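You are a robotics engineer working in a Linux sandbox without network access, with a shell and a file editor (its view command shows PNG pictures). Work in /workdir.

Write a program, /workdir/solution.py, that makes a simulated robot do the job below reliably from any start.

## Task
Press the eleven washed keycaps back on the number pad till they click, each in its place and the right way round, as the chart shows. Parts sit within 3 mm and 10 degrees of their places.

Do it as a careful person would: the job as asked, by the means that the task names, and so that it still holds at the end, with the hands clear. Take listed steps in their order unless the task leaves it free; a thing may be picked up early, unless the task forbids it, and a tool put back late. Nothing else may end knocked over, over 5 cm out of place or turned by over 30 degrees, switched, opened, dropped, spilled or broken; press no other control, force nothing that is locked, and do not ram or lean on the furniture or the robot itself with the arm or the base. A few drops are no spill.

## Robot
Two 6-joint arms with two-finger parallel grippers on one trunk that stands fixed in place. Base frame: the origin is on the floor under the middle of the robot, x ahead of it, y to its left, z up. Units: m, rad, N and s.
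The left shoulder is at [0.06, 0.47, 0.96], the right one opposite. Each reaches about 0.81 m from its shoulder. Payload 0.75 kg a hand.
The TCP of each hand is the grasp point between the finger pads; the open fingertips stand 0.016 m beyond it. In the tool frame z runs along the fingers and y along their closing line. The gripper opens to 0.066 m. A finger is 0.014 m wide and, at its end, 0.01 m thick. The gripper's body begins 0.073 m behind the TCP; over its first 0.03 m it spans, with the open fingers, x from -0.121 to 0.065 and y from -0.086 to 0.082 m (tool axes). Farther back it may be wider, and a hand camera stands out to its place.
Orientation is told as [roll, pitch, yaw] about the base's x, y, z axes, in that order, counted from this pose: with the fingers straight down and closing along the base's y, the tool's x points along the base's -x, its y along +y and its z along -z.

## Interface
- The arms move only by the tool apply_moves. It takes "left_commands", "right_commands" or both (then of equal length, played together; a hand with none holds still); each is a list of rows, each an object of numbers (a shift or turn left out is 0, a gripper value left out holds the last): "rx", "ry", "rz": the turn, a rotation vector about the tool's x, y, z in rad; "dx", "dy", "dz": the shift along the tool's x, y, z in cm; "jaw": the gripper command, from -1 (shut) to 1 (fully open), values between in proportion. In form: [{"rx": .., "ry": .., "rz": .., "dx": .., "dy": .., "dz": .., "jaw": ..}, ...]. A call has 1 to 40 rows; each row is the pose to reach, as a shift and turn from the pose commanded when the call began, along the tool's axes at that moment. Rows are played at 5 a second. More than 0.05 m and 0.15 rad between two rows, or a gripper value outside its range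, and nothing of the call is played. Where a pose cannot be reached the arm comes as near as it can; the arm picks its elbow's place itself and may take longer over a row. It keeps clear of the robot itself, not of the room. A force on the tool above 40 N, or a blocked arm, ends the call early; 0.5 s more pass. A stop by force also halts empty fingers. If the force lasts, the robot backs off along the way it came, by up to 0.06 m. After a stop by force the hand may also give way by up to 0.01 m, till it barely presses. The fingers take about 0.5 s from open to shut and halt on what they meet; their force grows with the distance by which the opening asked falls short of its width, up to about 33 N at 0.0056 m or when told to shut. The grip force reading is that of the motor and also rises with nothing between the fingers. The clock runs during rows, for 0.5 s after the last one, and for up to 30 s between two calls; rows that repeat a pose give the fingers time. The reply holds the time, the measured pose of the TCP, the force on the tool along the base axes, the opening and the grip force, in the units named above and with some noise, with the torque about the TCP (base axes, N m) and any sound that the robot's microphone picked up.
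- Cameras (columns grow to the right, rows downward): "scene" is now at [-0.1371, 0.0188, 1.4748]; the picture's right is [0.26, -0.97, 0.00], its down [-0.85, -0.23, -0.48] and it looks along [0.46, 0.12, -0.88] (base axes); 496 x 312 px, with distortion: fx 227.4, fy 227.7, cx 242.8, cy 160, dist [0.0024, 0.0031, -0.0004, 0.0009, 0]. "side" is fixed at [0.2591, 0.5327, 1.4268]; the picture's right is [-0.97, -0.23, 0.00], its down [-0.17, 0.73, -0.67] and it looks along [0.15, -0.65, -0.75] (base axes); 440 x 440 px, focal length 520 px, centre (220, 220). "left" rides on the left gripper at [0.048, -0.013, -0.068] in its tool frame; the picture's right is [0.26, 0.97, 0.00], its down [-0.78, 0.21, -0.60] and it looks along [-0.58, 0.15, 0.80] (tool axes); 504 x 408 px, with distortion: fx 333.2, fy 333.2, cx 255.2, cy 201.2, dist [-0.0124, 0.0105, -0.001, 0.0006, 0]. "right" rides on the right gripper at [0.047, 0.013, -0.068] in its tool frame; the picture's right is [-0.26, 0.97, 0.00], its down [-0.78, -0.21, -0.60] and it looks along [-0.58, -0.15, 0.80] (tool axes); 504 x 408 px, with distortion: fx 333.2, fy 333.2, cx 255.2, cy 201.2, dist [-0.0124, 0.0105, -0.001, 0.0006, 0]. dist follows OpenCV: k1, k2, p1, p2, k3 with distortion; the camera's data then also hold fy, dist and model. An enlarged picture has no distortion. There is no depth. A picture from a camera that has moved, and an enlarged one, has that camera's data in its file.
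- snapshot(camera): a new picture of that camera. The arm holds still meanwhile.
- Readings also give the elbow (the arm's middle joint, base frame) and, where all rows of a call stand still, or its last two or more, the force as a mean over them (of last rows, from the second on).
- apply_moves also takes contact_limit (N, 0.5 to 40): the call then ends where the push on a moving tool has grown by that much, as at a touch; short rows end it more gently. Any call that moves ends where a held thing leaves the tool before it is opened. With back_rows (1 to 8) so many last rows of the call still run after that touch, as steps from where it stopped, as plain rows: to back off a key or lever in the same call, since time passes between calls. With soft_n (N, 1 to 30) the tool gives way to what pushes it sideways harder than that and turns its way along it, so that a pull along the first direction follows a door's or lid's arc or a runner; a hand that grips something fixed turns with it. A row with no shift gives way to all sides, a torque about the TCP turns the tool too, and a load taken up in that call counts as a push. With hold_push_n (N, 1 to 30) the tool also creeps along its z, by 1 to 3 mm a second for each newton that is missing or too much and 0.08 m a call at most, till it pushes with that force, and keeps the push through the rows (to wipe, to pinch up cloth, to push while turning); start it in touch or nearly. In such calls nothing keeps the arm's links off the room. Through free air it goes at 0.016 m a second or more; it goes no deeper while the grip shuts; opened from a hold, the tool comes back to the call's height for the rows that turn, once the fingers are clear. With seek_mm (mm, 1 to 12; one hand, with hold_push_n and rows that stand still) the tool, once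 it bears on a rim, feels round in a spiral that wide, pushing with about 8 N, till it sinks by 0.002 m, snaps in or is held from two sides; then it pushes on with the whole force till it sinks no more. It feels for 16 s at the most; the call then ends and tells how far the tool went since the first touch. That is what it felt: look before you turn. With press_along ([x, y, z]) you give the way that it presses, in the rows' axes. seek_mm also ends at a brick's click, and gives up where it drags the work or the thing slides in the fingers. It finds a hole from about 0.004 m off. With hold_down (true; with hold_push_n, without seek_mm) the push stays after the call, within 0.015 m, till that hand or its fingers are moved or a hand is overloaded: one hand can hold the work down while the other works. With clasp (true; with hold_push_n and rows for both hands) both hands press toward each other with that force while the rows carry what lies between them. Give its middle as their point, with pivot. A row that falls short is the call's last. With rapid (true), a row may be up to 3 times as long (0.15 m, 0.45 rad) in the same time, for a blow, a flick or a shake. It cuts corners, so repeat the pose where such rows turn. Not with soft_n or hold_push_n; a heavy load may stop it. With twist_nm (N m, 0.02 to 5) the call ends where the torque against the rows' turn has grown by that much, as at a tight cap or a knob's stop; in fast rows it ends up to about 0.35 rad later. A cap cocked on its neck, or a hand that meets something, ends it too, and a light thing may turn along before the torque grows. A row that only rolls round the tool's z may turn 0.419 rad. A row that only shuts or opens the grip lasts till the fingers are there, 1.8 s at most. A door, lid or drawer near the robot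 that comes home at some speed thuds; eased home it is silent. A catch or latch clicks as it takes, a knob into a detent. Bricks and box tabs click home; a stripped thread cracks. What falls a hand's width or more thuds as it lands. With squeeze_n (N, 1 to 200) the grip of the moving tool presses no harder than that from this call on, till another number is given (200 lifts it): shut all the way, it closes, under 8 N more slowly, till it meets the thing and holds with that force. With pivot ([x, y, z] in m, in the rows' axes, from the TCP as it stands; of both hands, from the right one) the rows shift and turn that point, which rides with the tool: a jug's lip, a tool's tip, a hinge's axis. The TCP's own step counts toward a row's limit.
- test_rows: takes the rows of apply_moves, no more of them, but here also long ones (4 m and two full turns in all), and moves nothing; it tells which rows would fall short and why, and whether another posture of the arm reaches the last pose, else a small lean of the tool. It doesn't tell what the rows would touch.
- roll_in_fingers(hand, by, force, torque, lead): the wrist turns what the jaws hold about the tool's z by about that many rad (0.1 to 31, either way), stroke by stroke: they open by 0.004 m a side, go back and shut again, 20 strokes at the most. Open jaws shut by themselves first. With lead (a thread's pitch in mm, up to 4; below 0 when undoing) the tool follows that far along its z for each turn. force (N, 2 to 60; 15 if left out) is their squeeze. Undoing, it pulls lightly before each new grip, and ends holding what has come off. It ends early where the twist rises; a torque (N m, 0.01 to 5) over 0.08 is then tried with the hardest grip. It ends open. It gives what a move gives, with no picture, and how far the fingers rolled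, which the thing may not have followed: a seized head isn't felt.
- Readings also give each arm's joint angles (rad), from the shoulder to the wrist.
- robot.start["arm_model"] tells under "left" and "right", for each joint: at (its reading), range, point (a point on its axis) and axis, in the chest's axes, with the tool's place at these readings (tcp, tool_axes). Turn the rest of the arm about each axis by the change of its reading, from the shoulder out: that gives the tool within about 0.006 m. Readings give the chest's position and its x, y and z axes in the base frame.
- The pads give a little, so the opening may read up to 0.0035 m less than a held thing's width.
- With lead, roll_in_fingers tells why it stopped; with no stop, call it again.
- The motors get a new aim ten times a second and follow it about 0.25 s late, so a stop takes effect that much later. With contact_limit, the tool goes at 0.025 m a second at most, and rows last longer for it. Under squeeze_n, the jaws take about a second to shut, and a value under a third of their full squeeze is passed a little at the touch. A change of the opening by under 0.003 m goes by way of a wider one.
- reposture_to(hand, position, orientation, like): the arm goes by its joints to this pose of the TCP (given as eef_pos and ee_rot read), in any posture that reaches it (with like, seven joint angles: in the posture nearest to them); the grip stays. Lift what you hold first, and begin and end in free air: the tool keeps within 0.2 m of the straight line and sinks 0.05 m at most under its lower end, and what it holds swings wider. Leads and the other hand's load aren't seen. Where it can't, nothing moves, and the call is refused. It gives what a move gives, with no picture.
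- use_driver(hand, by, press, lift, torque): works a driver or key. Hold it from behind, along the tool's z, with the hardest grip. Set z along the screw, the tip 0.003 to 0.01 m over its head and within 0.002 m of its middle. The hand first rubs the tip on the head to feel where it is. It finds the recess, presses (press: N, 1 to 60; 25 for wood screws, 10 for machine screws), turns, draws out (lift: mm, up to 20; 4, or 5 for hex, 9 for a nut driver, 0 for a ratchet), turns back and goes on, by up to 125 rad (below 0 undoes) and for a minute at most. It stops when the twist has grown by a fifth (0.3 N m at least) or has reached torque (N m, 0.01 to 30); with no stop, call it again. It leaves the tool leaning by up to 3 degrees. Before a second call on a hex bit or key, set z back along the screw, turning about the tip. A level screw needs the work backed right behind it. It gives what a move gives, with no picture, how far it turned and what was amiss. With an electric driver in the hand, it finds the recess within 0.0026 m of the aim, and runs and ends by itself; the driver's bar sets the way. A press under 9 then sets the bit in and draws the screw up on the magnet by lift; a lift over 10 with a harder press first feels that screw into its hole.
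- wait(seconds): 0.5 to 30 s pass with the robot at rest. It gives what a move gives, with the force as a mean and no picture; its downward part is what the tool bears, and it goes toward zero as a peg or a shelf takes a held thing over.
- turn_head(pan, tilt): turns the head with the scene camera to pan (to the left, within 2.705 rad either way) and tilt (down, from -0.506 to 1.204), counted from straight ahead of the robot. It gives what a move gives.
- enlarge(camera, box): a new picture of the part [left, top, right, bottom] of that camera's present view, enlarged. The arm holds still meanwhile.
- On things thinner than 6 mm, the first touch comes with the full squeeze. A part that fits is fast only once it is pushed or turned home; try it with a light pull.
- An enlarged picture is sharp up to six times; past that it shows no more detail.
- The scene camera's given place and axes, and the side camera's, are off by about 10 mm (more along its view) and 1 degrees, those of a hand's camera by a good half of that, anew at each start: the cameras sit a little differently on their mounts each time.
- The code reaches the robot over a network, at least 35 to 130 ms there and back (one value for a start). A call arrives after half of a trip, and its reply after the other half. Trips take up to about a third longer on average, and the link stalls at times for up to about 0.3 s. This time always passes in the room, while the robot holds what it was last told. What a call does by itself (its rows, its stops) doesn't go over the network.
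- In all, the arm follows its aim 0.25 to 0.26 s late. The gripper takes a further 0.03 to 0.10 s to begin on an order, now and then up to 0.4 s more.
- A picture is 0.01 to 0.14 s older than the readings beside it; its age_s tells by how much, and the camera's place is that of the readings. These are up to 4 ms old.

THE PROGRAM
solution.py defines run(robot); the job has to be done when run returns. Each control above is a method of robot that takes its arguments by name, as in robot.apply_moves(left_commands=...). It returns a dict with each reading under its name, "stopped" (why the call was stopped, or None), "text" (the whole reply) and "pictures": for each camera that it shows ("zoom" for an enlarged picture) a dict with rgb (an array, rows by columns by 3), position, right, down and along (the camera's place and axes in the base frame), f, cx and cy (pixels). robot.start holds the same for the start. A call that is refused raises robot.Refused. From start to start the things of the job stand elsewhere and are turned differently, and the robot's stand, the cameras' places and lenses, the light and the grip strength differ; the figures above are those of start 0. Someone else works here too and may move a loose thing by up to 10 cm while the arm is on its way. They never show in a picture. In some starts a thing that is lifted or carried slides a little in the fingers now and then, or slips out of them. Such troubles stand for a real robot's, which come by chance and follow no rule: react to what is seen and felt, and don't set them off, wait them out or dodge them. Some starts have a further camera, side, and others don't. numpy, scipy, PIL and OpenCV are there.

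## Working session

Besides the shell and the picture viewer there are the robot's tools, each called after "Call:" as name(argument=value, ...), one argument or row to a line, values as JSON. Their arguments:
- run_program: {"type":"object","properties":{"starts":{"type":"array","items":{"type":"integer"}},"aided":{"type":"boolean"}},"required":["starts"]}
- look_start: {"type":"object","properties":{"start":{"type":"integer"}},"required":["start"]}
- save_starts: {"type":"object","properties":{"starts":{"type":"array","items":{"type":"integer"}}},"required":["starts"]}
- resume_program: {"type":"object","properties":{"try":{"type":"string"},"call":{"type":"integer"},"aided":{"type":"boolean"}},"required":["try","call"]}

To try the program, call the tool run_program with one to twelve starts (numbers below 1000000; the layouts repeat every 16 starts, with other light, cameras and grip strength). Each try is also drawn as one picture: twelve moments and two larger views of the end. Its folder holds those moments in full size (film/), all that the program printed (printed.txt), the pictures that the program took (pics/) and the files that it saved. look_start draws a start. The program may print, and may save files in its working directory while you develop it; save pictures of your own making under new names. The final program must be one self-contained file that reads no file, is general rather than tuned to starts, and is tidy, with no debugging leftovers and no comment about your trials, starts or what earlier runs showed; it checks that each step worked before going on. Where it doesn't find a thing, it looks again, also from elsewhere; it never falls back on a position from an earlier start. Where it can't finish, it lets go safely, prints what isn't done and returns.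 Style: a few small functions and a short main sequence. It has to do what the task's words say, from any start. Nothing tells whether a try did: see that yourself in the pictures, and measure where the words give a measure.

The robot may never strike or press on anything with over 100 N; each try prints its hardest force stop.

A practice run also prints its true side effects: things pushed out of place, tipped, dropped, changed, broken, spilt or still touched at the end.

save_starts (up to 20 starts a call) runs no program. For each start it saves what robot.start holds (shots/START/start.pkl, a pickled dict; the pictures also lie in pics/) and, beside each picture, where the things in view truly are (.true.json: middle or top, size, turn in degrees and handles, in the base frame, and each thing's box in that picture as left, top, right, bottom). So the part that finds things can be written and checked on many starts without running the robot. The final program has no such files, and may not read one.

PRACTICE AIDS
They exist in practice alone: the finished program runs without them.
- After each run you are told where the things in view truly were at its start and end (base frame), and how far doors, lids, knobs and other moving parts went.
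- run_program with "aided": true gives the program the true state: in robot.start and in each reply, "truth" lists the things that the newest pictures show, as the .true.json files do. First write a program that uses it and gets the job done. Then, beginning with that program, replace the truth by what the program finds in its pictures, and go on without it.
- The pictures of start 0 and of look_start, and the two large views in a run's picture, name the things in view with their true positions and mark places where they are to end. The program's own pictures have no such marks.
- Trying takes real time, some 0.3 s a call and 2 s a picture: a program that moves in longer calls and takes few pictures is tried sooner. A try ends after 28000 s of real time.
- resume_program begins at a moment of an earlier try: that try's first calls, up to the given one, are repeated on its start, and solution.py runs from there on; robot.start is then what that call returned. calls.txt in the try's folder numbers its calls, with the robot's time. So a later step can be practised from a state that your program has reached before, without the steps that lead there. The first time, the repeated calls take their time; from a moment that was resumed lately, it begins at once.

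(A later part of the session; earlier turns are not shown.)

View /workdir/runs/032_start213/film.png

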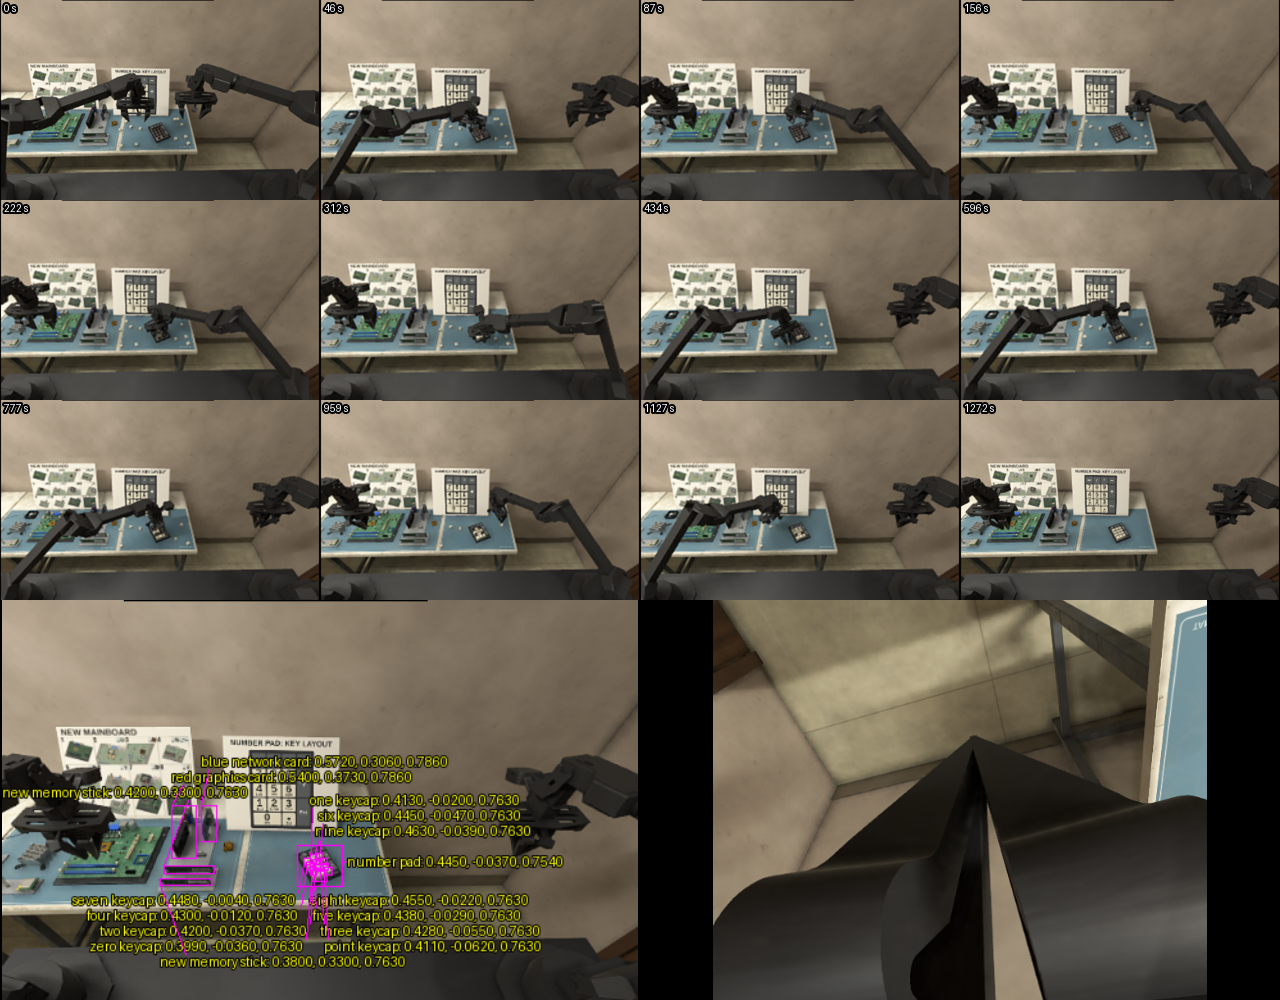

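```bash
cd /workdir; cat src/10_head.py; cut -c1-130 src/15_legends.py | head -30; cat src/20_geometry.py src/40_arm.py src/50_world.py
```

```text
"""Press the eleven keycaps back onto the number pad.

Lengths are in mm. A pose is a 4x4 matrix. A cap's frame lies in the middle of its top face and the
pad's frame over key 5 at the height of the key tops, both with y toward the top of the legends and
z up. A hand's frame lies between its fingertips, with the tool's axes.
"""
import base64
import re
from collections import namedtuple
from contextlib import suppress
from functools import cache
from itertools import combinations, product

import cv2
import numpy as np
from numpy.lib.stride_tricks import sliding_window_view
from numpy.linalg import inv, norm
from scipy.sparse import csr_matrix
from scipy.spatial.transform import Rotation

PITCH = 19.05
SEATS = {name: np.array([x * PITCH, y * PITCH, 0.]) for name, (x, y) in {
    '7': (-1, 1), '8': (0, 1), '9': (1, 1), '4': (-1, 0), '5': (0, 0), '6': (1, 0),
    '1': (-1, -1), '2': (0, -1), '3': (1, -1), '0': (-.5, -2), '.': (1, -2),
    'Num': (-1, 2), '/': (0, 2), '*': (1, 2), '-': (2, 2), '+': (2, .5), 'Ent': (2, -1.5)}.items()}
CAPS, FIXED = list(SEATS)[:11], list(SEATS)[11:]
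CAP_HEIGHT, PAD_HEIGHT = 11.5, 29.
STEM_MIDDLE = np.array([0., 0., -9.])
PAD_MIDDLE, PAD_HALF = np.array([9.5, 3., 0.]), np.array([46., 60.])
OPEN, TIP = 66., 6.
DOWN = np.diag([-1., 1., -1.])

# What is printed on the keys: a one-bit PNG with one 14 mm tile a key, in the order of SEATS.
LEGEND_SHEET = """
iVBORw0KGgoAAAANSUhEUgAAAKgAAAsoAQAAAABAh9g7AAASvUlEQVR42u1dv4/kyHX+is1bUsB4mla0weKasnNjHPkECDs8w4H+
BDsxBvY/cAYcjAH5unRQIMCwdYAiAwY0jpTKmYLDiXe+YJ1YkzmyzF0soAEMC9z1AmavOP0csH/Uj4/d5PTM/rp6wc3OuzePrGLV
q/e9evUKCPQKSElHZfdrZP1Abv9qU+Ba3GullFJFj2xFuAVKwtX0ISJErwLjRj3vuyTcmMqmaKmGhnAzqiFHPbgni3XnOA3WOzXY
Y5jojXq+G5ONN51jctMeDS3hZj2yDeHmVLbYdNn+Fm/m6/7+VUA5VO9k25F79cYYLptuu3evbLbt3hvOzXzb6XtljU4f9TT6KW72
vqpPdrDeaO/H3KchHmX7BIe1OL0zq7w8UEP2dqw4gbZ0ZNnTdZ9NgD99I77bqcakmmqcrhlT4FxJnfyomVdKKmPyRUiRxfpZhMzQ
ED+L8WefPEH8JDVk008/x9UX0Xn6k9aavhVQQUN/x3wH3TEzPFnLChY/faaMyRxtpnbNV0jDWMWOjfrWY6iVrFK6s6q77Vns2lA1
vH+rG38LhYy8WQ1BCUDhgdVn3aCq9e8Z3KZ4aP3svuZEmqR8H+eJNIbscrUKtWjs/m3LGuU1LsPUDRRoD80M78r094k/eQwoHzvN
RaSmoNfz4iPqVMWAoTiyXJjC4WaWe2+D6MzhFjssV+r5mK0ScdCXAl6Idm2pEqkwEx+/XaC2W7rTb0xkeciqJ0C7cWxfp8ckB/rg
Hj5e9mFp7WsQ+1uaqCPzELZGbiCXaLNmZs5I6WaFTEQqbyVDuwk0bNcsZ+3dfGRjEq1lry0fOoIxVJ963EsAF+zVpCIgicy3yeY/
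JveIBkFmIuK3uG9mLRSbQxVO3XmhgAtcuqNjxwzwsOkKBrOxTmzU0mxcZEx2GTfWC4fbDp4X2R3Nt/pWkKURrRiDeSNjqHt/l4iY
YNicsd7sboGCztgcJybsXVnaFuKOEgEmwmNtIHOeRdVK2uLK6mZjzpNpOBERPya23Exxy+PX7vjpHFsRsvTylVcyfBlclVGkSjPo
+fpWyF/TmGN6xLi/UzBu+4Rxm3r4O9SKyjaHtU0xbm4uyIaGKvNmi2Q0pv7Do3JrQzf2I6nV95bey5wuIf7MShqj131kGyJPgQK9
JmQ5MdzU7Qw4MtzULfeEuNWdp1tRvOnZs3uWCbGQpefmZJZJs/1fTZFlMWgeC/WrAck8v1oBL58z+3Al2uVGQIVyY2ojIwZYUbw5
dT3zuB9ZNi6O7bNcS+Kvp7us3EAv/rZsqn7jrH2DqH//eCBXgfrVHAlrhmZQ4ITg7txHwkqkUV72AoDkmKLxGh6+0CPa1u+Z+/it
pmOnYRgSrenuWP56DeavXzBzttxumW9a8RTPeyf+GEx2J3GY6GC9sYezJpa/tR6HrZDRN+GYDKo/p6HxxqSmY7KEZ1MFOJmwVkxJ
zEZbo223BT+lWM/qdBtDLtlI9XMaGuqDtxbWt+JGm0E5McMUH7IIUUtX3pKt0m3wVMbQqQA4RgIMsXJnhLuI6HyTjGrosZ6zfweQ
zEp7Kc9zAKge27Lf/hQAHme27PkfAED1M/tp3cgrU8svqS3r3HHjYzsk1XEn9eMBdr2jD6Cq42MkCT5wZ5YaunYL0DC8mUFP18ue
kXvQFjmKxnoHnH+spE2q2pZNPhK0mDncsoK+Qu56WMcAEg3GHWZpzzLGzZaMe3RGh2VjPG1r+irLWgQK9C7TfFlTR6z2Z6Gi/k40
wjeKKTcdoSEbIZtTbjEimiSsH9QIb5B7lvEIDamRkxGxbtibnZe72yvdd5cZ+8a8G5ZEVo3Ia4vMWL6xC9MM1pCaC6cZI2VrANWQ
mwvqnhbPBTN/g16WYH3GVhxFW2F1w54WW51jxGHqwRoyK6oRsW7Y0w9zAekHWQL7xk5ExogRhxm+M2h3w1a2JlweRbG7YXdOw2x1
7kDeuBjIa+W6XcRkV4l7oc9e4bf4hmTBgdlB7GSIl9sxtddkSzb+6oR9i/K79As1N/6aUwCiT3+7cGUnOEN8T3v+Q0Y0JGUzeyZW
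I9MFjv6x/Sz+l0ee//AVQYsyakxWhLukvs/vS3XgDBDF9P5qhM815mlqha5tbo0Y+KEXadCfuZ7htJZvNIvp30iXoLfV0OLK1dsA
16g42A8U6J2izr1aeh6p6TFHvmPvyb6r6/xjpdRd5KcyHFAE72pNCT2Zd56UPvdf9XZpsPD8PZ97n2Rod9Htgr7ZiR98EC+/Gju8
lZ4W833pnnGmR/Rk4a/SBZF9iUeE26AlJ7lrurNdQTaoPt6JsM02DMoWOpXmwBFVvWUzIB8me7okPm1Scr3KNCjm7rpHExGN7Uak
ubvu7egu+/y6E8Tk7HqK+66sAAnONt6VEXcTAgi6FnzIesfdKeb9UFnxIDsb1t3RbShCaa3ghpUju9nKtHYy/a3MmbCtzMQ8cbJp
2wLAp2ydboKzEmg13P4n5fPYXJ7e5ihKoECB3lHjRfN35uKnxUOJGCmj5rrpe3j3YewyWXn8/hmFAuRIn1oyHzyy3Nd9+0MgSCK1
XDz7BCi3iJmHsK8VQ4stNMmcvSJZf91Zz4Z48TXBLSUa8iWAxN136rit94GXB68MTEM8SkN74Dv05/9OKw/zGclFluwxramTGcBy
w23OjJG6fpLU7PQlFEiOd/cPZ6RmnU6ObvNBo29Xn/mjT2g+wfNrho9rWv/hApX77FmX+c3OypE4gfS9LzlpzMZZ3d/iO8zxHsJt
# ---------------------------------------------------------------- geometry

def frame(turn=np.eye(3), place=(0., 0., 0.)):
    pose = np.eye(4)
    pose[:3, :3], pose[:3, 3] = turn, place
    return pose


def rotation(vector):
    return cv2.Rodrigues(np.array(vector, float))[0]


def twist(x):
    """The pose with the rotation vector x[:3] and the shift x[3:]."""
    return frame(rotation(x[:3]), x[3:])


def untwist(pose):
    return np.r_[Rotation.from_matrix(pose[:3, :3]).as_rotvec(), pose[:3, 3]]


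def shift(x, y, z):
    return frame(place=(x, y, z))


def level(place, yaw):
    return twist(np.r_[0, 0, yaw, place])


def hand(place, yaw, lean=0.):
    """A hand that faces `yaw` and points down, or by -lean ahead."""
    return level(place, yaw) @ frame(DOWN @ rotation((0, lean, 0)))


def at_height(pose, z):
    """The same pose, raised to z if it is lower."""
    return shift(0, 0, max(0, z - pose[2, 3])) @ pose


def tilt_of(pose):
    return np.arccos(np.clip(pose[2, 2], -1, 1))


def yaw_of(pose):
    return np.arctan2(pose[1, 0], pose[0, 0])


def wrapped(angle):
    return (angle + np.pi) % (2 * np.pi) - np.pi


def angle_about(axis, start, end):
    """The turn about an axis that takes one direction to another."""
    return np.arctan2(np.linalg.det([axis, start, end]), start @ end - (start @ axis) * (end @ axis))


def carry(pose, points):
    return np.asarray(points) @ pose[:3, :3].T + pose[:3, 3]


def spread(turn, place):
    """The covariance of a pose that is off by about that many degrees and mm."""
    return np.diag(np.r_[np.radians(np.ones(3) * turn), np.ones(3) * place] ** 2)


def adjoint(pose):
    """Carries a small twist from the frame `pose` over to the frame in which `pose` is given."""
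    turn = pose[:3, :3]
    return np.block([[turn, np.zeros((3, 3))], [np.cross(pose[:3, 3], turn.T).T, turn]])


def half_size(name):
    """Half the width and depth of a key at its foot."""
    return np.array([9 + PITCH / 2 * (name == '0'), 9 + PITCH / 2 * (name in ('+', 'Ent'))])


def rectangle(pose, half):
    return carry(pose, [(x * half[0], y * half[1], 0) for x in (-1, 1) for y in (-1, 1)])


def cap_corners(name):
    foot = half_size(name)
    return np.array([[sx * (foot[0] - taper), sy * (foot[1] - taper), z] for sx in (-1, 1)
                     for sy in (-1, 1) for taper, z in ((1.95, 0), (0, -CAP_HEIGHT))])


def finger_corners(width, side, length):
    """The wedge that ends a finger: four corners at its tip, then four that far up."""
    return np.array([[edge * (5.03 + .275 * up) - .06 * up, side * (width / 2 + out), -up]
                     for up in (0, length) for edge in (1, -1)
                     for out in (.06 + .097 * up, 1.76 + .44 * up)])


def finger_points(width, lengths=(0, 8, 16, 28, 42, 60)):
    """Points that span both fingers, with their blunt ends."""
    return np.array([(x * max(TIP, 5 + .275 * up), side * (width / 2 + y * max(10, 2 + .44 * up)), -up)
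                     for up in lengths for x in (-1, 0, 1) for y in (0, .5, 1) for side in (1, -1)])


# ---------------------------------------------------------------- arms

JOINTS = [0, 1, 3, 4, 5, 6]
NEARLY_STRAIGHT, EMPTY = .3, 6.
FINGERTIPS = shift(2.7, 0, 16)
# How far a joint's command must lead its angle to turn it down or up (rad), and its stiffness (N mm/rad).
LEADS = np.array([[-5.5, 5.5], [-35, -7], [-15, -3.5], [-3, 3], [-2.5, 2.5], [-7, 7]]) / 1000
STIFFNESS = np.array([43, 265, 227, 10, 37, 10]) * 1000.


class Setback(Exception):
    """A step did not work out."""


class Missing(Setback):
    """A thing was looked for everywhere in vain."""


class Arm:
    """One arm with its hand camera. Poses are those of the fingertips as they truly stand."""

    def __init__(self, robot, side):
        self.robot, self.side = robot, side
        start, model = robot.start, robot.start['arm_model'][side]
        chest = frame(np.array(start['chest axes']).T, 1000 * np.array(start['chest position']))
        axes = np.array(model['axis'])[JOINTS] @ chest[:3, :3].T
        self.axes = axes / norm(axes, axis=1)[:, None]
        self.points = carry(chest, 1000 * np.array(model['point'])[JOINTS])
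        self.rest, self.limits = np.array(model['at'])[JOINTS], np.array(model['range'])[JOINTS]
        self.rest_pose = chest @ frame(Rotation.from_matrix(np.array(model['tool_axes']).T).as_matrix(),
                                       1000 * np.array(model['tcp']))
        self.outward, self.clicks, self.pops = np.sign(self.points[0, 1]), 0, []
        self.take(start)
        self.in_camera = inv(camera_pose(start['pictures'][side])) @ self.read @ FINGERTIPS
        self.errors = np.zeros(12)
        self.trim, self.unsure = np.zeros(6), 1.
        self.command = self.led(self.angles, 0)
        self.holding, self.held, self.direct = None, None, False

    def take(self, reply):
        """Notes the readings of a reply."""
        turn = Rotation.from_euler('xyz', reply[self.side + '_ee_rot']).as_matrix() @ DOWN
        self.read = frame(turn, 1000 * np.array(reply[self.side + '_eef_pos']))
        self.angles = self.solve(self.read)
        self.width = 1000 * reply[self.side + '_width']
        self.touching = reply[self.side + '_ft_force'][2] > 4
        heard = ' '.join(re.findall('^heard.*', reply['text'], re.MULTILINE))
        self.clicks += len(re.findall('snap|click', heard))
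        self.pops += [(reply['t'], *(self.read @ FINGERTIPS)[:3, 3])] * heard.count('pop')
        self.stopped = reply['stopped']

    def call(self, control, **arguments):
        try:
            self.take(control(**arguments))
        except self.robot.Refused as refusal:
            raise Setback(refusal) from refusal

    def chain(self, angles):
        """The TCP's pose at these joint angles, and each joint's twist about the base's origin."""
        pose, twists = np.eye(4), []
        for axis, point, angle in zip(self.axes, self.points, angles - self.rest):
            twists.append(np.r_[pose[:3, :3] @ axis, pose[:3, :3] @ point + pose[:3, 3]])
            turn = rotation(axis * angle)
            pose = pose @ frame(turn, point - turn @ point)
        twists = np.array(twists)
        return pose @ self.rest_pose, np.c_[twists[:, :3], np.cross(twists[:, 3:], twists[:, :3])].T

    def solve(self, goal):
        """The joint angles, elbow up, that put the TCP at `goal`; the arm is straight if that is too far."""
        axes, motion = self.axes, goal @ inv(self.rest_pose)
        shoulder, elbow, wrist = self.points[[1, 2, 4]]
        upper, fore, out = elbow - shoulder, wrist - elbow, carry(motion, wrist) - shoulder
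        bend = np.arccos(min(1, (out @ out - upper @ upper - fore @ fore) / (2 * norm(upper) * norm(fore))))
        bend -= angle_about(axes[2], upper, fore)
        swing = angle_about(axes[0], upper + fore, out)
        dip = angle_about(axes[1], upper + rotation(axes[2] * bend) @ fore, out @ rotation(axes[0] * swing))
        left = (rotation(axes[0] * swing) @ rotation(axes[1] * (dip + bend))).T @ motion[:3, :3]
        roll = angle_about(axes[3], axes[5], left @ axes[5])
        left = rotation(-axes[3] * roll) @ left
        pitch = angle_about(axes[4], axes[5], left @ axes[5])
        spin = angle_about(axes[5], axes[4], rotation(-axes[4] * pitch) @ left @ axes[4])
        return wrapped(self.rest + (swing, dip, bend, roll, pitch, spin))

    def tips(self, angles):
        """Where the fingertips stand at these joint readings."""
        return self.chain(angles + self.errors[:6])[0] @ FINGERTIPS @ twist(self.errors[6:])

    @property
    def pose(self):
        return self.read @ inv(self.chain(self.angles)[0]) @ self.tips(self.angles)

    @property
    def camera(self):
        return self.pose @ inv(self.in_camera)

    def posture(self, pose):
        """The joint readings that put the fingertips at `pose`, or None if it is out of reach."""
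        angles = self.solve(pose @ inv(FINGERTIPS @ twist(self.errors[6:]))) - self.errors[:6]
        inside = (angles > self.limits[:, 0] + .04).all() and (angles < self.limits[:, 1] - .04).all()
        return angles if inside and min(angles[2], angles[4]) > NEARLY_STRAIGHT else None

    def play(self, commands, width=None, **options):
        """Commands a list of joint angles, one a row, and raises if the arm is stopped."""
        steps, last = [], self.command
        for angles in commands:
            change = untwist(inv(self.chain(last)[0]) @ self.chain(angles)[0])
            count = int(max(norm(change[:3]) / .14, norm(change[3:]) / 42)) + 1
            steps += [last + (angles - last) * part / count for part in range(1, count + 1)]
            last = angles
        for first in range(0, len(steps), 20):
            base, rows = inv(self.chain(self.command)[0]), []
            for angles in steps[first:first + 20]:
                row = untwist(base @ self.chain(angles)[0]) * (1, 1, 1, .1, .1, .1)
                rows.append(dict(zip(('rx', 'ry', 'rz', 'dx', 'dy', 'dz'), row.round(6).tolist())))
                if width is not None:
                    rows[-1]['jaw'] = float(np.clip(2 * width / OPEN - 1, -1, 1))
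            self.call(self.robot.apply_moves, **{self.side + '_commands': rows}, **options)
            self.command = self.angles if self.stopped else angles
            if self.stopped or self.holding and self.width < EMPTY:
                raise Setback(self.stopped or 'the fingers are empty')

    def reset(self, angles):
        """Commands a posture outright, where rows would count from a command that is not known."""
        pose = self.chain(self.led(angles, 0))[0]
        self.call(self.robot.reposture_to, hand=self.side, position=(pose[:3, 3] / 1000).tolist(),
                  orientation=Rotation.from_matrix(pose[:3, :3] @ DOWN).as_euler('xyz').tolist(),
                  like=np.insert(angles, 2, 0).tolist())
        self.command = self.led(angles, 0)

    def led(self, angles, way):
        """The command that brings the joints to `angles` when they turn that way, or holds them there."""
        return angles + self.trim + LEADS.mean(1) + np.ptp(LEADS, axis=1) / 2 * np.clip(way / 5e-4, -1, 1)

    def line(self, start, goal, pace):
        """Postures that take the TCP straight from one posture to another, `pace` mm a row."""
        here, there = self.chain(start)[0], self.chain(goal)[0]
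        turn = max(norm(untwist(inv(here) @ there)[:3]), *np.abs(goal - start))
        count = int(max(norm(there[:3, 3] - here[:3, 3]) / pace, turn / .12)) + 1
        path = []
        for part in np.arange(1, count) / count:
            angles = start + part * (goal - start)
            pose = frame(self.chain(angles)[0][:3, :3], here[:3, 3] + part * (there - here)[:3, 3])
            straight = self.solve(pose)
            path.append(straight if straight[2] > NEARLY_STRAIGHT and abs(straight[5] - angles[5]) < 1 else angles)
        return path + [goal]

    def follow(self, postures, pace=25, width=None):
        """Goes straight through postures, and ends in the middle of the joints' slack, where they don't creep."""
        commands, last = [], self.angles
        for posture in postures:
            for n, angles in enumerate(self.line(last, posture, pace)):
                commands += [self.led(last, angles - last)] * (n == 0) + [self.led(angles, angles - last)]
                last = angles
        self.play(commands + commands[-1:] * 2 + [self.led(last, 0)], width)

    def reach(self, pose):
        angles = self.posture(pose)
        if angles is None:
            raise Setback('out of reach')
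        return angles

    def move(self, *poses, pace=25, width=None):
        """Goes to within a few mm of each pose in turn."""
        self.follow([self.reach(pose) for pose in poses], pace, width)

    def jacobian(self, angles):
        """How the fingertips move with each joint."""
        pose, twists = self.chain(angles + self.errors[:6])
        return twists[3:] + np.cross(twists[:3].T, (pose @ FINGERTIPS)[:3, 3]).T

    def run_up(self, angles, drop):
        """A turn of every joint that, in sum, lowers the fingertips by `drop`."""
        way = np.array([3, 0, 10, 0, 0, 10]) / 1000 * min(1, drop / 4)
        jacobian = self.jacobian(angles)
        way[[1, 3, 4]] = np.linalg.solve(jacobian[:, [1, 3, 4]], (0, 0, -drop) - jacobian @ way)
        return way

    def lower_to(self, pose, width=None):
        """Comes down onto a pose, always with the same run-up, so that friction takes the same toll."""
        angles = self.reach(pose)
        self.unsure += min(1, 3 * np.abs(angles - self.angles).max()) + .05
        self.follow([angles - self.run_up(angles, 5), angles], width=width)
        if not self.touching:
            self.unsure /= 1 + self.unsure
            self.trim = (self.trim + self.unsure * (angles - self.angles).clip(-.008, .008)).clip(-.014, .014)

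    def settle(self, pose, across, upright, width=None):
        """Lowers the fingertips onto a pose until the readings show them that near to it, or they touch something."""
        for slack in np.linspace(1, 1.6, 9):
            self.lower_to(pose, width)
            miss = (pose - self.pose)[:3, 3]
            if norm(miss[:2]) < across * slack and abs(miss[2]) < upright * slack:
                return True
            if self.touching:
                break
        return False

    def push(self, pose, force):
        """Bears down with about that many newtons on what stands at `pose`."""
        angles = self.reach(pose)
        self.play([self.led(angles, self.run_up(angles, 5)) - self.jacobian(angles)[2] * force / STIFFNESS] * 2)

    def grip(self, width, squeeze=200):
        self.play([self.command], width, squeeze_n=squeeze)

    def look(self, points=None, zoom=6):
        """A picture of these points of the room, or of all that the camera sees."""
        whole = self.robot.start['pictures'][self.side]
        size = np.array(whole['rgb'].shape[1::-1])
        box = np.r_[0, 0, size]
        if points is not None:
            seen = carry(inv(self.camera), points)
            pixels = ((whole['cx'], whole['cy']) + whole['f'] * seen[:, :2] / np.maximum(seen[:, 2:], 1)).clip(0, size)
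            half = size / 2 * np.clip((np.ptp(pixels, axis=0) / size).max(), 1 / zoom, 1)
            middle = np.clip((pixels.min(0) + pixels.max(0)) / 2, half, size - half)
            box = np.r_[middle - half, middle + half]
        view = View(self.robot.enlarge(camera=self.side, box=[round(edge) for edge in box])['pictures']['zoom'])
        for side in (1, -1):
            view.hide(self.in_camera, finger_corners(self.width - .8, side, 55) + (0, 0, .4))
        return view


# ---------------------------------------------------------------- what is where

DECK_FRONT, DECK_TOP = 180., 845.
USUAL_BENCH, SWITCH_TOP, STEM_TOP = 760., -11.5, -7.3


class World:
    """A Kalman filter over the arms' errors, the bench's height and the places of the things on it.

    A cap is `known` while it stands on the bench, `seated` once it is on its stem, and then `clicked`.
    One that has fallen and lies in any other way is `askew`.
    """

    def __init__(self, arms):
        self.arms = arms
        self.slots = {name: slice(25 + 3 * n, 28 + 3 * n) for n, name in enumerate(['pad'] + CAPS)}
        self.state = np.zeros(25 + 3 * len(self.slots))
        self.state[24] = USUAL_BENCH
        errors = np.r_[np.radians([1.5, 1, 1, 2.5, 2, 2.5, .4, .4, .4]), 1, .5, .5]
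        self.doubt = np.diag(np.r_[errors, errors, 30, np.ones(3 * len(self.slots))] ** 2)
        self.last = {}
        for n, arm in enumerate(arms):
            arm.errors = self.state[12 * n:12 * n + 12]
            self.last[arm] = arm.angles
        self.known, self.seated, self.clicked = set(), set(), set()
        self.askew, self.places, self.failures = {}, [], []

    @property
    def bench(self):
        return self.state[24]

    @property
    def loose(self):
        """How many of the caps that had clicked have popped off since, going by the sounds."""
        return len(self.clicked) - sum(arm.clicks - len(arm.pops) for arm in self.arms)

    def pose(self, name):
        yaw, x, y = self.state[self.slots[name]]
        return level((x, y, self.bench + (PAD_HEIGHT if name == 'pad' else CAP_HEIGHT)), yaw)

    def seat(self, name):
        return self.pose('pad') @ shift(*SEATS[name])

    def put(self, name, pose):
        """Starts afresh with a thing at about this pose."""
        slot = self.slots[name]
        self.state[slot] = yaw_of(pose), *pose[:2, 3]
        self.doubt[slot], self.doubt[:, slot] = 0, 0
        self.doubt[slot, slot] = np.diag([.2, 15, 15]) ** 2
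        self.known.add(name)
        self.places += list(rectangle(pose @ shift(*PAD_MIDDLE), PAD_HALF)[:, :2]) if name == 'pad' else [pose[:2, 3]]

    def lose(self, name, last=None):
        """Notes that a thing has to be looked for, first where it was last."""
        if last is not None:
            self.state[self.slots[name]] = 0, *last[:2, 3]
        for names in (self.known, self.seated, self.clicked):
            names.discard(name)
        self.askew.pop(name, None)

    def nudge(self, name):
        """Allows for a thing having been pushed a little."""
        slot = self.slots[name]
        self.doubt[slot, slot] += np.diag([.02, 2, 2]) ** 2

    def expect(self, arm, name):
        """A thing's pose in the camera's frame, its covariance, and how it depends on the state."""
        first = 12 * self.arms.index(arm)
        joints = range(first, first + 6)
        self.doubt[joints, joints] += (.002 * np.abs(arm.angles - self.last[arm]).max()) ** 2
        self.last[arm] = arm.angles
        pose, camera = self.pose(name), arm.camera
        effect = np.zeros((6, len(self.state)))
        effect[:, joints] = -adjoint(inv(pose)) @ arm.chain(arm.angles + arm.errors[:6])[1]
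        effect[:, first + 6:first + 12] = -adjoint(inv(pose) @ camera @ arm.in_camera)
        effect[5, 24] = 1
        effect[2:5, self.slots[name]] = np.block([[1, np.zeros(2)], [np.zeros((2, 1)), pose[:2, :2].T]])
        return inv(camera) @ pose, effect @ self.doubt @ effect.T + spread(.2, .3), effect

    def learn(self, expected, pose, doubt):
        guess, prior, effect = expected
        gain = self.doubt @ effect.T @ inv(prior)
        self.state += gain @ untwist(inv(guess) @ pose)
        self.doubt -= gain @ (prior - doubt) @ gain.T

    def blocks(self):
        """Level boxes around all that is on the bench: {name: (pose of the top, half size)}."""
        blocks = {name: (self.pose(name), half_size(name) + 2.5) for name in self.known}
        if 'pad' in self.known:
            pad = self.pose('pad')
            blocks['pad'] = pad @ shift(*PAD_MIDDLE[:2], SWITCH_TOP), PAD_HALF + 2.5
            for name, (x, y, _) in SEATS.items():
                if name in FIXED or name in self.seated:
                    blocks[name] = pad @ shift(x, y, 0), half_size(name) - .5
                else:
                    blocks[name, 'stem'] = pad @ shift(x, y, STEM_TOP), np.full(2, 3.5)
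        for name, pose in self.askew.items():
            corners = carry(pose, cap_corners(name))
            blocks[name] = shift(*corners.mean(0)[:2], corners[:, 2].max()), np.ptp(corners, axis=0)[:2] / 2
        return blocks

    def heights(self, points, ignore=()):
        """How far points lie above the things on the bench and the robot's deck."""
        tops = np.where(points[:, 0] < DECK_FRONT, DECK_TOP, -np.inf)
        low, high = points.min(0), points.max(0)
        for name, (top, half) in self.blocks().items():
            if name not in ignore and norm((top[:3, 3].clip(low, high) - top[:3, 3])[:2]) < norm(half):
                over = (np.abs((points - top[:3, 3]) @ top[:3, :2]) < half).all(1)
                tops[over] = np.maximum(tops[over], top[2, 3])
        return points[:, 2] - tops

    def trespass(self, points):
        """How deep points reach into what may stand around the caps: the chart behind, parts at the sides."""
        if not self.places:
            return 0
        low, high = np.min(self.places, 0), np.max(self.places, 0)
        x, y, z = (points - (0, 0, self.bench)).T
        behind = np.minimum(x - high[0] - 25 - z / 2, 285 - z)
        beside = np.minimum(np.maximum(low[1] - y, y - high[1]) - 60, 88 - z)
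        return max(0, behind.max()) + max(0, beside.max()) / 3


def surprise(expected, pose):
    """By how many standard deviations a pose differs from the expected one."""
    change = untwist(inv(expected[0]) @ pose)
    return np.sqrt(change @ np.linalg.solve(expected[1], change))
```

```bash
cd /workdir; cat src/80_skills.py src/90_main.py
```

```text
# ---------------------------------------------------------------- handling

def sighted(world, name, pose):
    if pose is None:
        world.lose(name)
        raise Setback('it is not where it was')
    return pose


def close_on_cap(arm):
    """Grips lightly: a hard grip would shoot the cap out by its sloping sides."""
    arm.grip(0, SQUEEZE)
    for _ in range(4):
        width = arm.width
        arm.play([arm.command])
        if width - arm.width < .3:
            break


def above(pose, rise):
    """A pose on the way down to a grip, from which the camera has the cap in sight."""
    return shift(0, 0, rise / 2) @ pose @ shift(0, 0, -rise / 2)


def pick(world, name):
    (_, arm, hold, gap), direct = plan(world, name)
    width = span(name, hold) + gap
    make_room(world, arm)
    travel(world, arm, above(world.pose(name) @ hold, 42), width=width + 10)
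    cap = sighted(world, name, see_cap(world, arm, name))
    arm.lower_to(shift(0, 0, DEPTH + 7) @ cap @ hold, width)
    cap = sighted(world, name, see_cap(world, arm, name))
    world.failures.append(cap @ hold)
    for last in (False, False, True):
        if not arm.settle(cap @ hold, 1.5, .8):
            raise Setback('the fingers do not get down beside the cap')
        close_on_cap(arm)
        arm.holding, arm.held, arm.direct = name, inv(arm.pose) @ cap, False
        world.known.discard(name)
        see_held(arm)
        if abs((inv(arm.held) - hold)[2, 3]) < 1.4 or last:
            break
        cap = level((arm.pose @ arm.held)[:3, 3], yaw_of(arm.pose @ arm.held))
        world.put(name, cap)
        arm.holding = None
        arm.grip(width)
    arm.direct = direct
    world.failures.pop()


def retrieve(world, name):
    """Takes up a cap that lies askew."""
    holds, planned = pinches(world, name), world.askew[name]
    if not holds:
        raise Setback('out of reach')
    _, arm, hold, gap = holds[0]
    pose = planned @ hold
    world.failures.append(pose)
    world.state[world.slots[name]] = 0, *pose[:2, 3]
    make_room(world, arm)
    travel(world, arm, above(pose, 42), width=span(name, hold) + 22)
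    for rise, wider in ((22, 12), (8, 0)):
        if not (see_askew_again(world, arm, name, world.askew[name]) and alike(world.askew[name], planned)):
            raise Setback('it does not lie as it did')
        _, _, hold, gap = pinch(world, name, pose[:3, :3])
        pose = world.askew[name] @ hold
        arm.lower_to(above(pose, rise), span(name, hold) + gap + wider)
    arm.settle(pose, 1.5, .7)
    close_on_cap(arm)
    arm.holding, arm.held, arm.direct = name, inv(arm.pose) @ world.askew[name], False
    world.lose(name)
    arm.move(shift(0, 0, 16) @ arm.pose, pace=8)
    world.failures.clear()


def let_go(arm):
    arm.grip(arm.width + 5)
    arm.holding = None
    arm.move(shift(0, 0, 22) @ arm.pose, pace=10)


def put_down(world, arm):
    """Stands the held cap on the bench."""
    there = resting_place(world, arm)
    goal = there @ inv(arm.held)
    travel(world, arm, shift(0, 0, 10) @ goal, 42)
    arm.settle(goal, 3, 1.5)
    world.put(arm.holding, there)
    if tilt_of(there) > .3:
        world.lose(arm.holding)
    let_go(arm)


def over_seat(world, arm, pad, rise=0):
    """The hand's pose from which to let its cap go: with the cap level, or as nearly as the arm can."""
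    foot = shift(0, 0, -CAP_HEIGHT)
    goal = pad @ shift(*SEATS[arm.holding]) @ shift(0, 0, release_height(world, arm.holding, inv(arm.held)) + rise)
    for tilt in sorted(product(np.radians([0, 3, -3, 6, -6, 10, -10]), repeat=2), key=norm):
        pose = goal @ foot @ twist([*tilt, 0, 0, 0, 0]) @ inv(arm.held @ foot)
        if arm.posture(pose) is not None:
            return pose
    raise Setback('out of reach')


def aim(world, arm):
    """Looks at the held cap and at the pad, and gives the pad's pose."""
    see_held(arm)
    view = look_at_pad(world, arm)
    view.hide(arm.in_camera @ arm.held, cap_corners(arm.holding) * 1.05)
    world.nudge('pad')
    return sighted(world, 'pad', see_pad(world, arm, view))


def set_on_stem(world, arm):
    """Lets the held cap go close over its stem."""
    name, arm.direct = arm.holding, False
    travel(world, arm, over_seat(world, arm, world.pose('pad'), 16), 42)
    pad = aim(world, arm)
    if release_height(world, name, inv(arm.held)) > 12:
        raise Setback('the cap sits too deep between the fingers')
    for rise in (10, 5):
        arm.lower_to(over_seat(world, arm, pad, rise))
    pad = aim(world, arm)
    for slack in (1, 1.2, 1.4, 1.6):
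        arm.settle(over_seat(world, arm, pad), .9 * slack, 1.8)
        pad = aim(world, arm)
        foot = arm.held @ shift(0, 0, -CAP_HEIGHT)
        miss = untwist(inv(over_seat(world, arm, pad) @ foot) @ arm.pose @ foot)
        if norm(miss[3:5]) < 1.3 * slack and miss[5] < 2.5 * slack and norm(miss[:3]) < .08 * slack:
            world.lose(name, world.seat(name))
            world.seated.add(name)
            return let_go(arm)
    raise Setback('the cap does not come to rest over its stem')


def see_on_stem(world, arm, name):
    """The cap's pose in the room if it lies on its stem, about level and the right way round, else None."""
    view = look_at_pad(world, arm)
    view.hide(world.expect(arm, 'pad')[0] @ shift(*SEATS[name]) @ shift(0, 0, 2), cap_corners(name))
    world.nudge('pad')
    seat = sighted(world, 'pad', see_pad(world, arm, view)) @ shift(*SEATS[name])
    view = arm.look(rectangle(seat, (18, 18)))
    likeness, pose = locate_cap(view, name, inv(arm.camera) @ seat @ shift(0, 0, 1))
    miss = untwist(inv(seat) @ arm.camera @ pose)
    straight = norm(miss[:2]) < .12 and abs(miss[2]) < (.17 if name in world.clicked else .14)
    return seat @ twist(miss) if likeness > .92 and norm(miss[3:5]) < 2.5 and miss[5] < 3.5 and straight else None


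def pressing(world, name):
    """How best to bring the fingertips onto a cap that lies on its stem: (arm, hold)."""
    seat, holds = world.seat(name) @ shift(0, 0, 1), []
    for cost, arm, hold, _ in options(world, (0, 45)):
        hold = shift(*DRIFT * hold[:2, 2], DEPTH) @ hold
        change = (arm.pose - seat @ hold)[:3]
        holds.append(Option(min(cost, 3 + cost / 4) + norm(change) / 20 + norm(change[:, :3]), arm, hold))
    for _, arm, hold, _ in ranked(world, name, holds, seat):
        return arm, hold
    raise Setback('out of reach')


def press(world, name):
    """Presses a cap that lies on its stem with the shut fingertips, harder and harder till it clicks or they slide."""
    arm, hold = pressing(world, name)
    make_room(world, arm)
    travel(world, arm, world.seat(name) @ shift(0, 0, 22) @ hold, 42, 46)
    cap = see_on_stem(world, arm, name)
    if cap is None:
        world.lose(name, world.seat(name))
        raise Setback('the cap does not lie on its stem')
    seat, clicks = world.seat(name), arm.clicks
    top = level(cap[:3, 3], yaw_of(seat)) @ hold
    arm.settle(shift(0, 0, 4.5) @ top, 1.2, 2.5, width=0)
    arm.push(shift(0, 0, -3) @ top, 0)
    for force in (4, 10, 15, 20):
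        if arm.clicks == clicks and norm((arm.pose - top)[:2, 3]) < 4.5 - force / 10:
            arm.push(top, force)
    arm.move(shift(0, 0, 22) @ top)
    if arm.clicks == clicks and world.loose >= 0:
        world.failures.append(top)
        raise Setback('the cap does not click')
    world.clicked.add(name)
    world.failures.clear()


# ---------------------------------------------------------------- the job

ORDER = '0.456827913'
ROUNDS, STEPS = 2, 40


def find_on_pad(world, name, turn):
    """Looks for a cap on its own stem, then askew anywhere on the pad; tells whether it is found."""
    middle, last = carry(world.pose('pad'), PAD_MIDDLE), world.pose(name)[:3, 3]
    arm = nearest_arm(world, middle)
    if not view_from(world, arm, middle, 190, turn):
        return False
    if see_on_stem(world, arm, name) is not None:
        world.seated.add(name)
        return True
    points = list(carry(world.pose('pad'), PAD_MIDDLE + list(product((-31, 0, 31), (-46, -15, 15, 46), [-4]))))
    points += [np.r_[last[:2], points[0][2]]] * on_pad(world, last, 0)
    return spot_askew(world, arm, name, sorted(points, key=lambda point: norm((point - last)[:2])))


def look_for(world, name):
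    """Finds a cap that has gone from where it was, beginning nearby."""
    last = world.pose(name)[:3, 3]
    if not (on_pad(world, last, 10) and find_on_pad(world, name, 0) or find_on_bench(world, name, last[:2], 100)
            or find_on_pad(world, name, 1.2) or find_on_bench(world, name, last[:2], 400)
            or find_on_pad(world, name, -1.2)):
        raise Missing('the cap is nowhere to be seen')


def advance(world, name):
    """Takes the next step with a cap, whatever state things are in."""
    arm = next((arm for arm in world.arms if arm.holding), None)
    if 'pad' not in world.known:
        find_pad(world)
    elif arm and arm.direct:
        set_on_stem(world, arm)
    elif arm:
        put_down(world, arm)
    elif name in world.seated:
        press(world, name)
    elif name in world.known:
        pick(world, name)
    elif name in world.askew:
        retrieve(world, name)
    else:
        look_for(world, name)


def attempt(world, step, *arguments):
    """Takes a step; after a setback it gets the hands clear. Gives the setback, or None."""
    try:
        return step(world, *arguments)
    except Setback as setback:
        print(f'{step.__name__}{arguments}: {setback}')
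        for arm in world.arms * 2:
            with suppress(Setback):
                draw_back(world, arm)
        return setback


def survey(world):
    for arm in world.arms:
        arm.reset(arm.reach(parking(arm)))
    find_pad(world)
    for arm in sorted(world.arms, key=lambda arm: norm((arm.pose - world.pose('pad'))[:3, 3])):
        calibrate(world, arm)
    find_caps(world)


def fasten(world):
    """Presses caps again, from where the last pop was heard outward, till the one that came loose has clicked."""
    _, *place = max(pop for arm in world.arms for pop in arm.pops)
    near = sorted(world.clicked, key=lambda name: norm(world.seat(name)[:3, 3] - place))
    for name in near[:3] + near[:6] + near:
        if world.loose > 0 and name in world.clicked:
            attempt(world, advance, name)


def fit_caps_on(world):
    """Works on each cap till it has clicked, can't be found, or has taken too many steps."""
    steps = dict.fromkeys(ORDER, STEPS)
    while name := next((name for name in ORDER if steps[name] and name not in world.clicked), None):
        steps[name] = 0 if isinstance(attempt(world, advance, name), Missing) else steps[name] - 1
        if name in world.clicked and world.loose > 0:
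            fasten(world)


def withdraw(world, arm):
    if arm.holding:
        put_down(world, arm)
    park(world, arm)


def run(robot):
    world = World([Arm(robot, side) for side in ('left', 'right')])
    if any(attempt(world, survey) is None for _ in range(3)):
        for _ in range(ROUNDS):
            fit_caps_on(world)
    for arm in world.arms:
        any(attempt(world, withdraw, arm) is None for _ in range(3))
    print('Not pressed on:', ' '.join(name for name in CAPS if name not in world.clicked) or 'none')
    if world.loose > 0:
        print('Come loose again:', world.loose)
```

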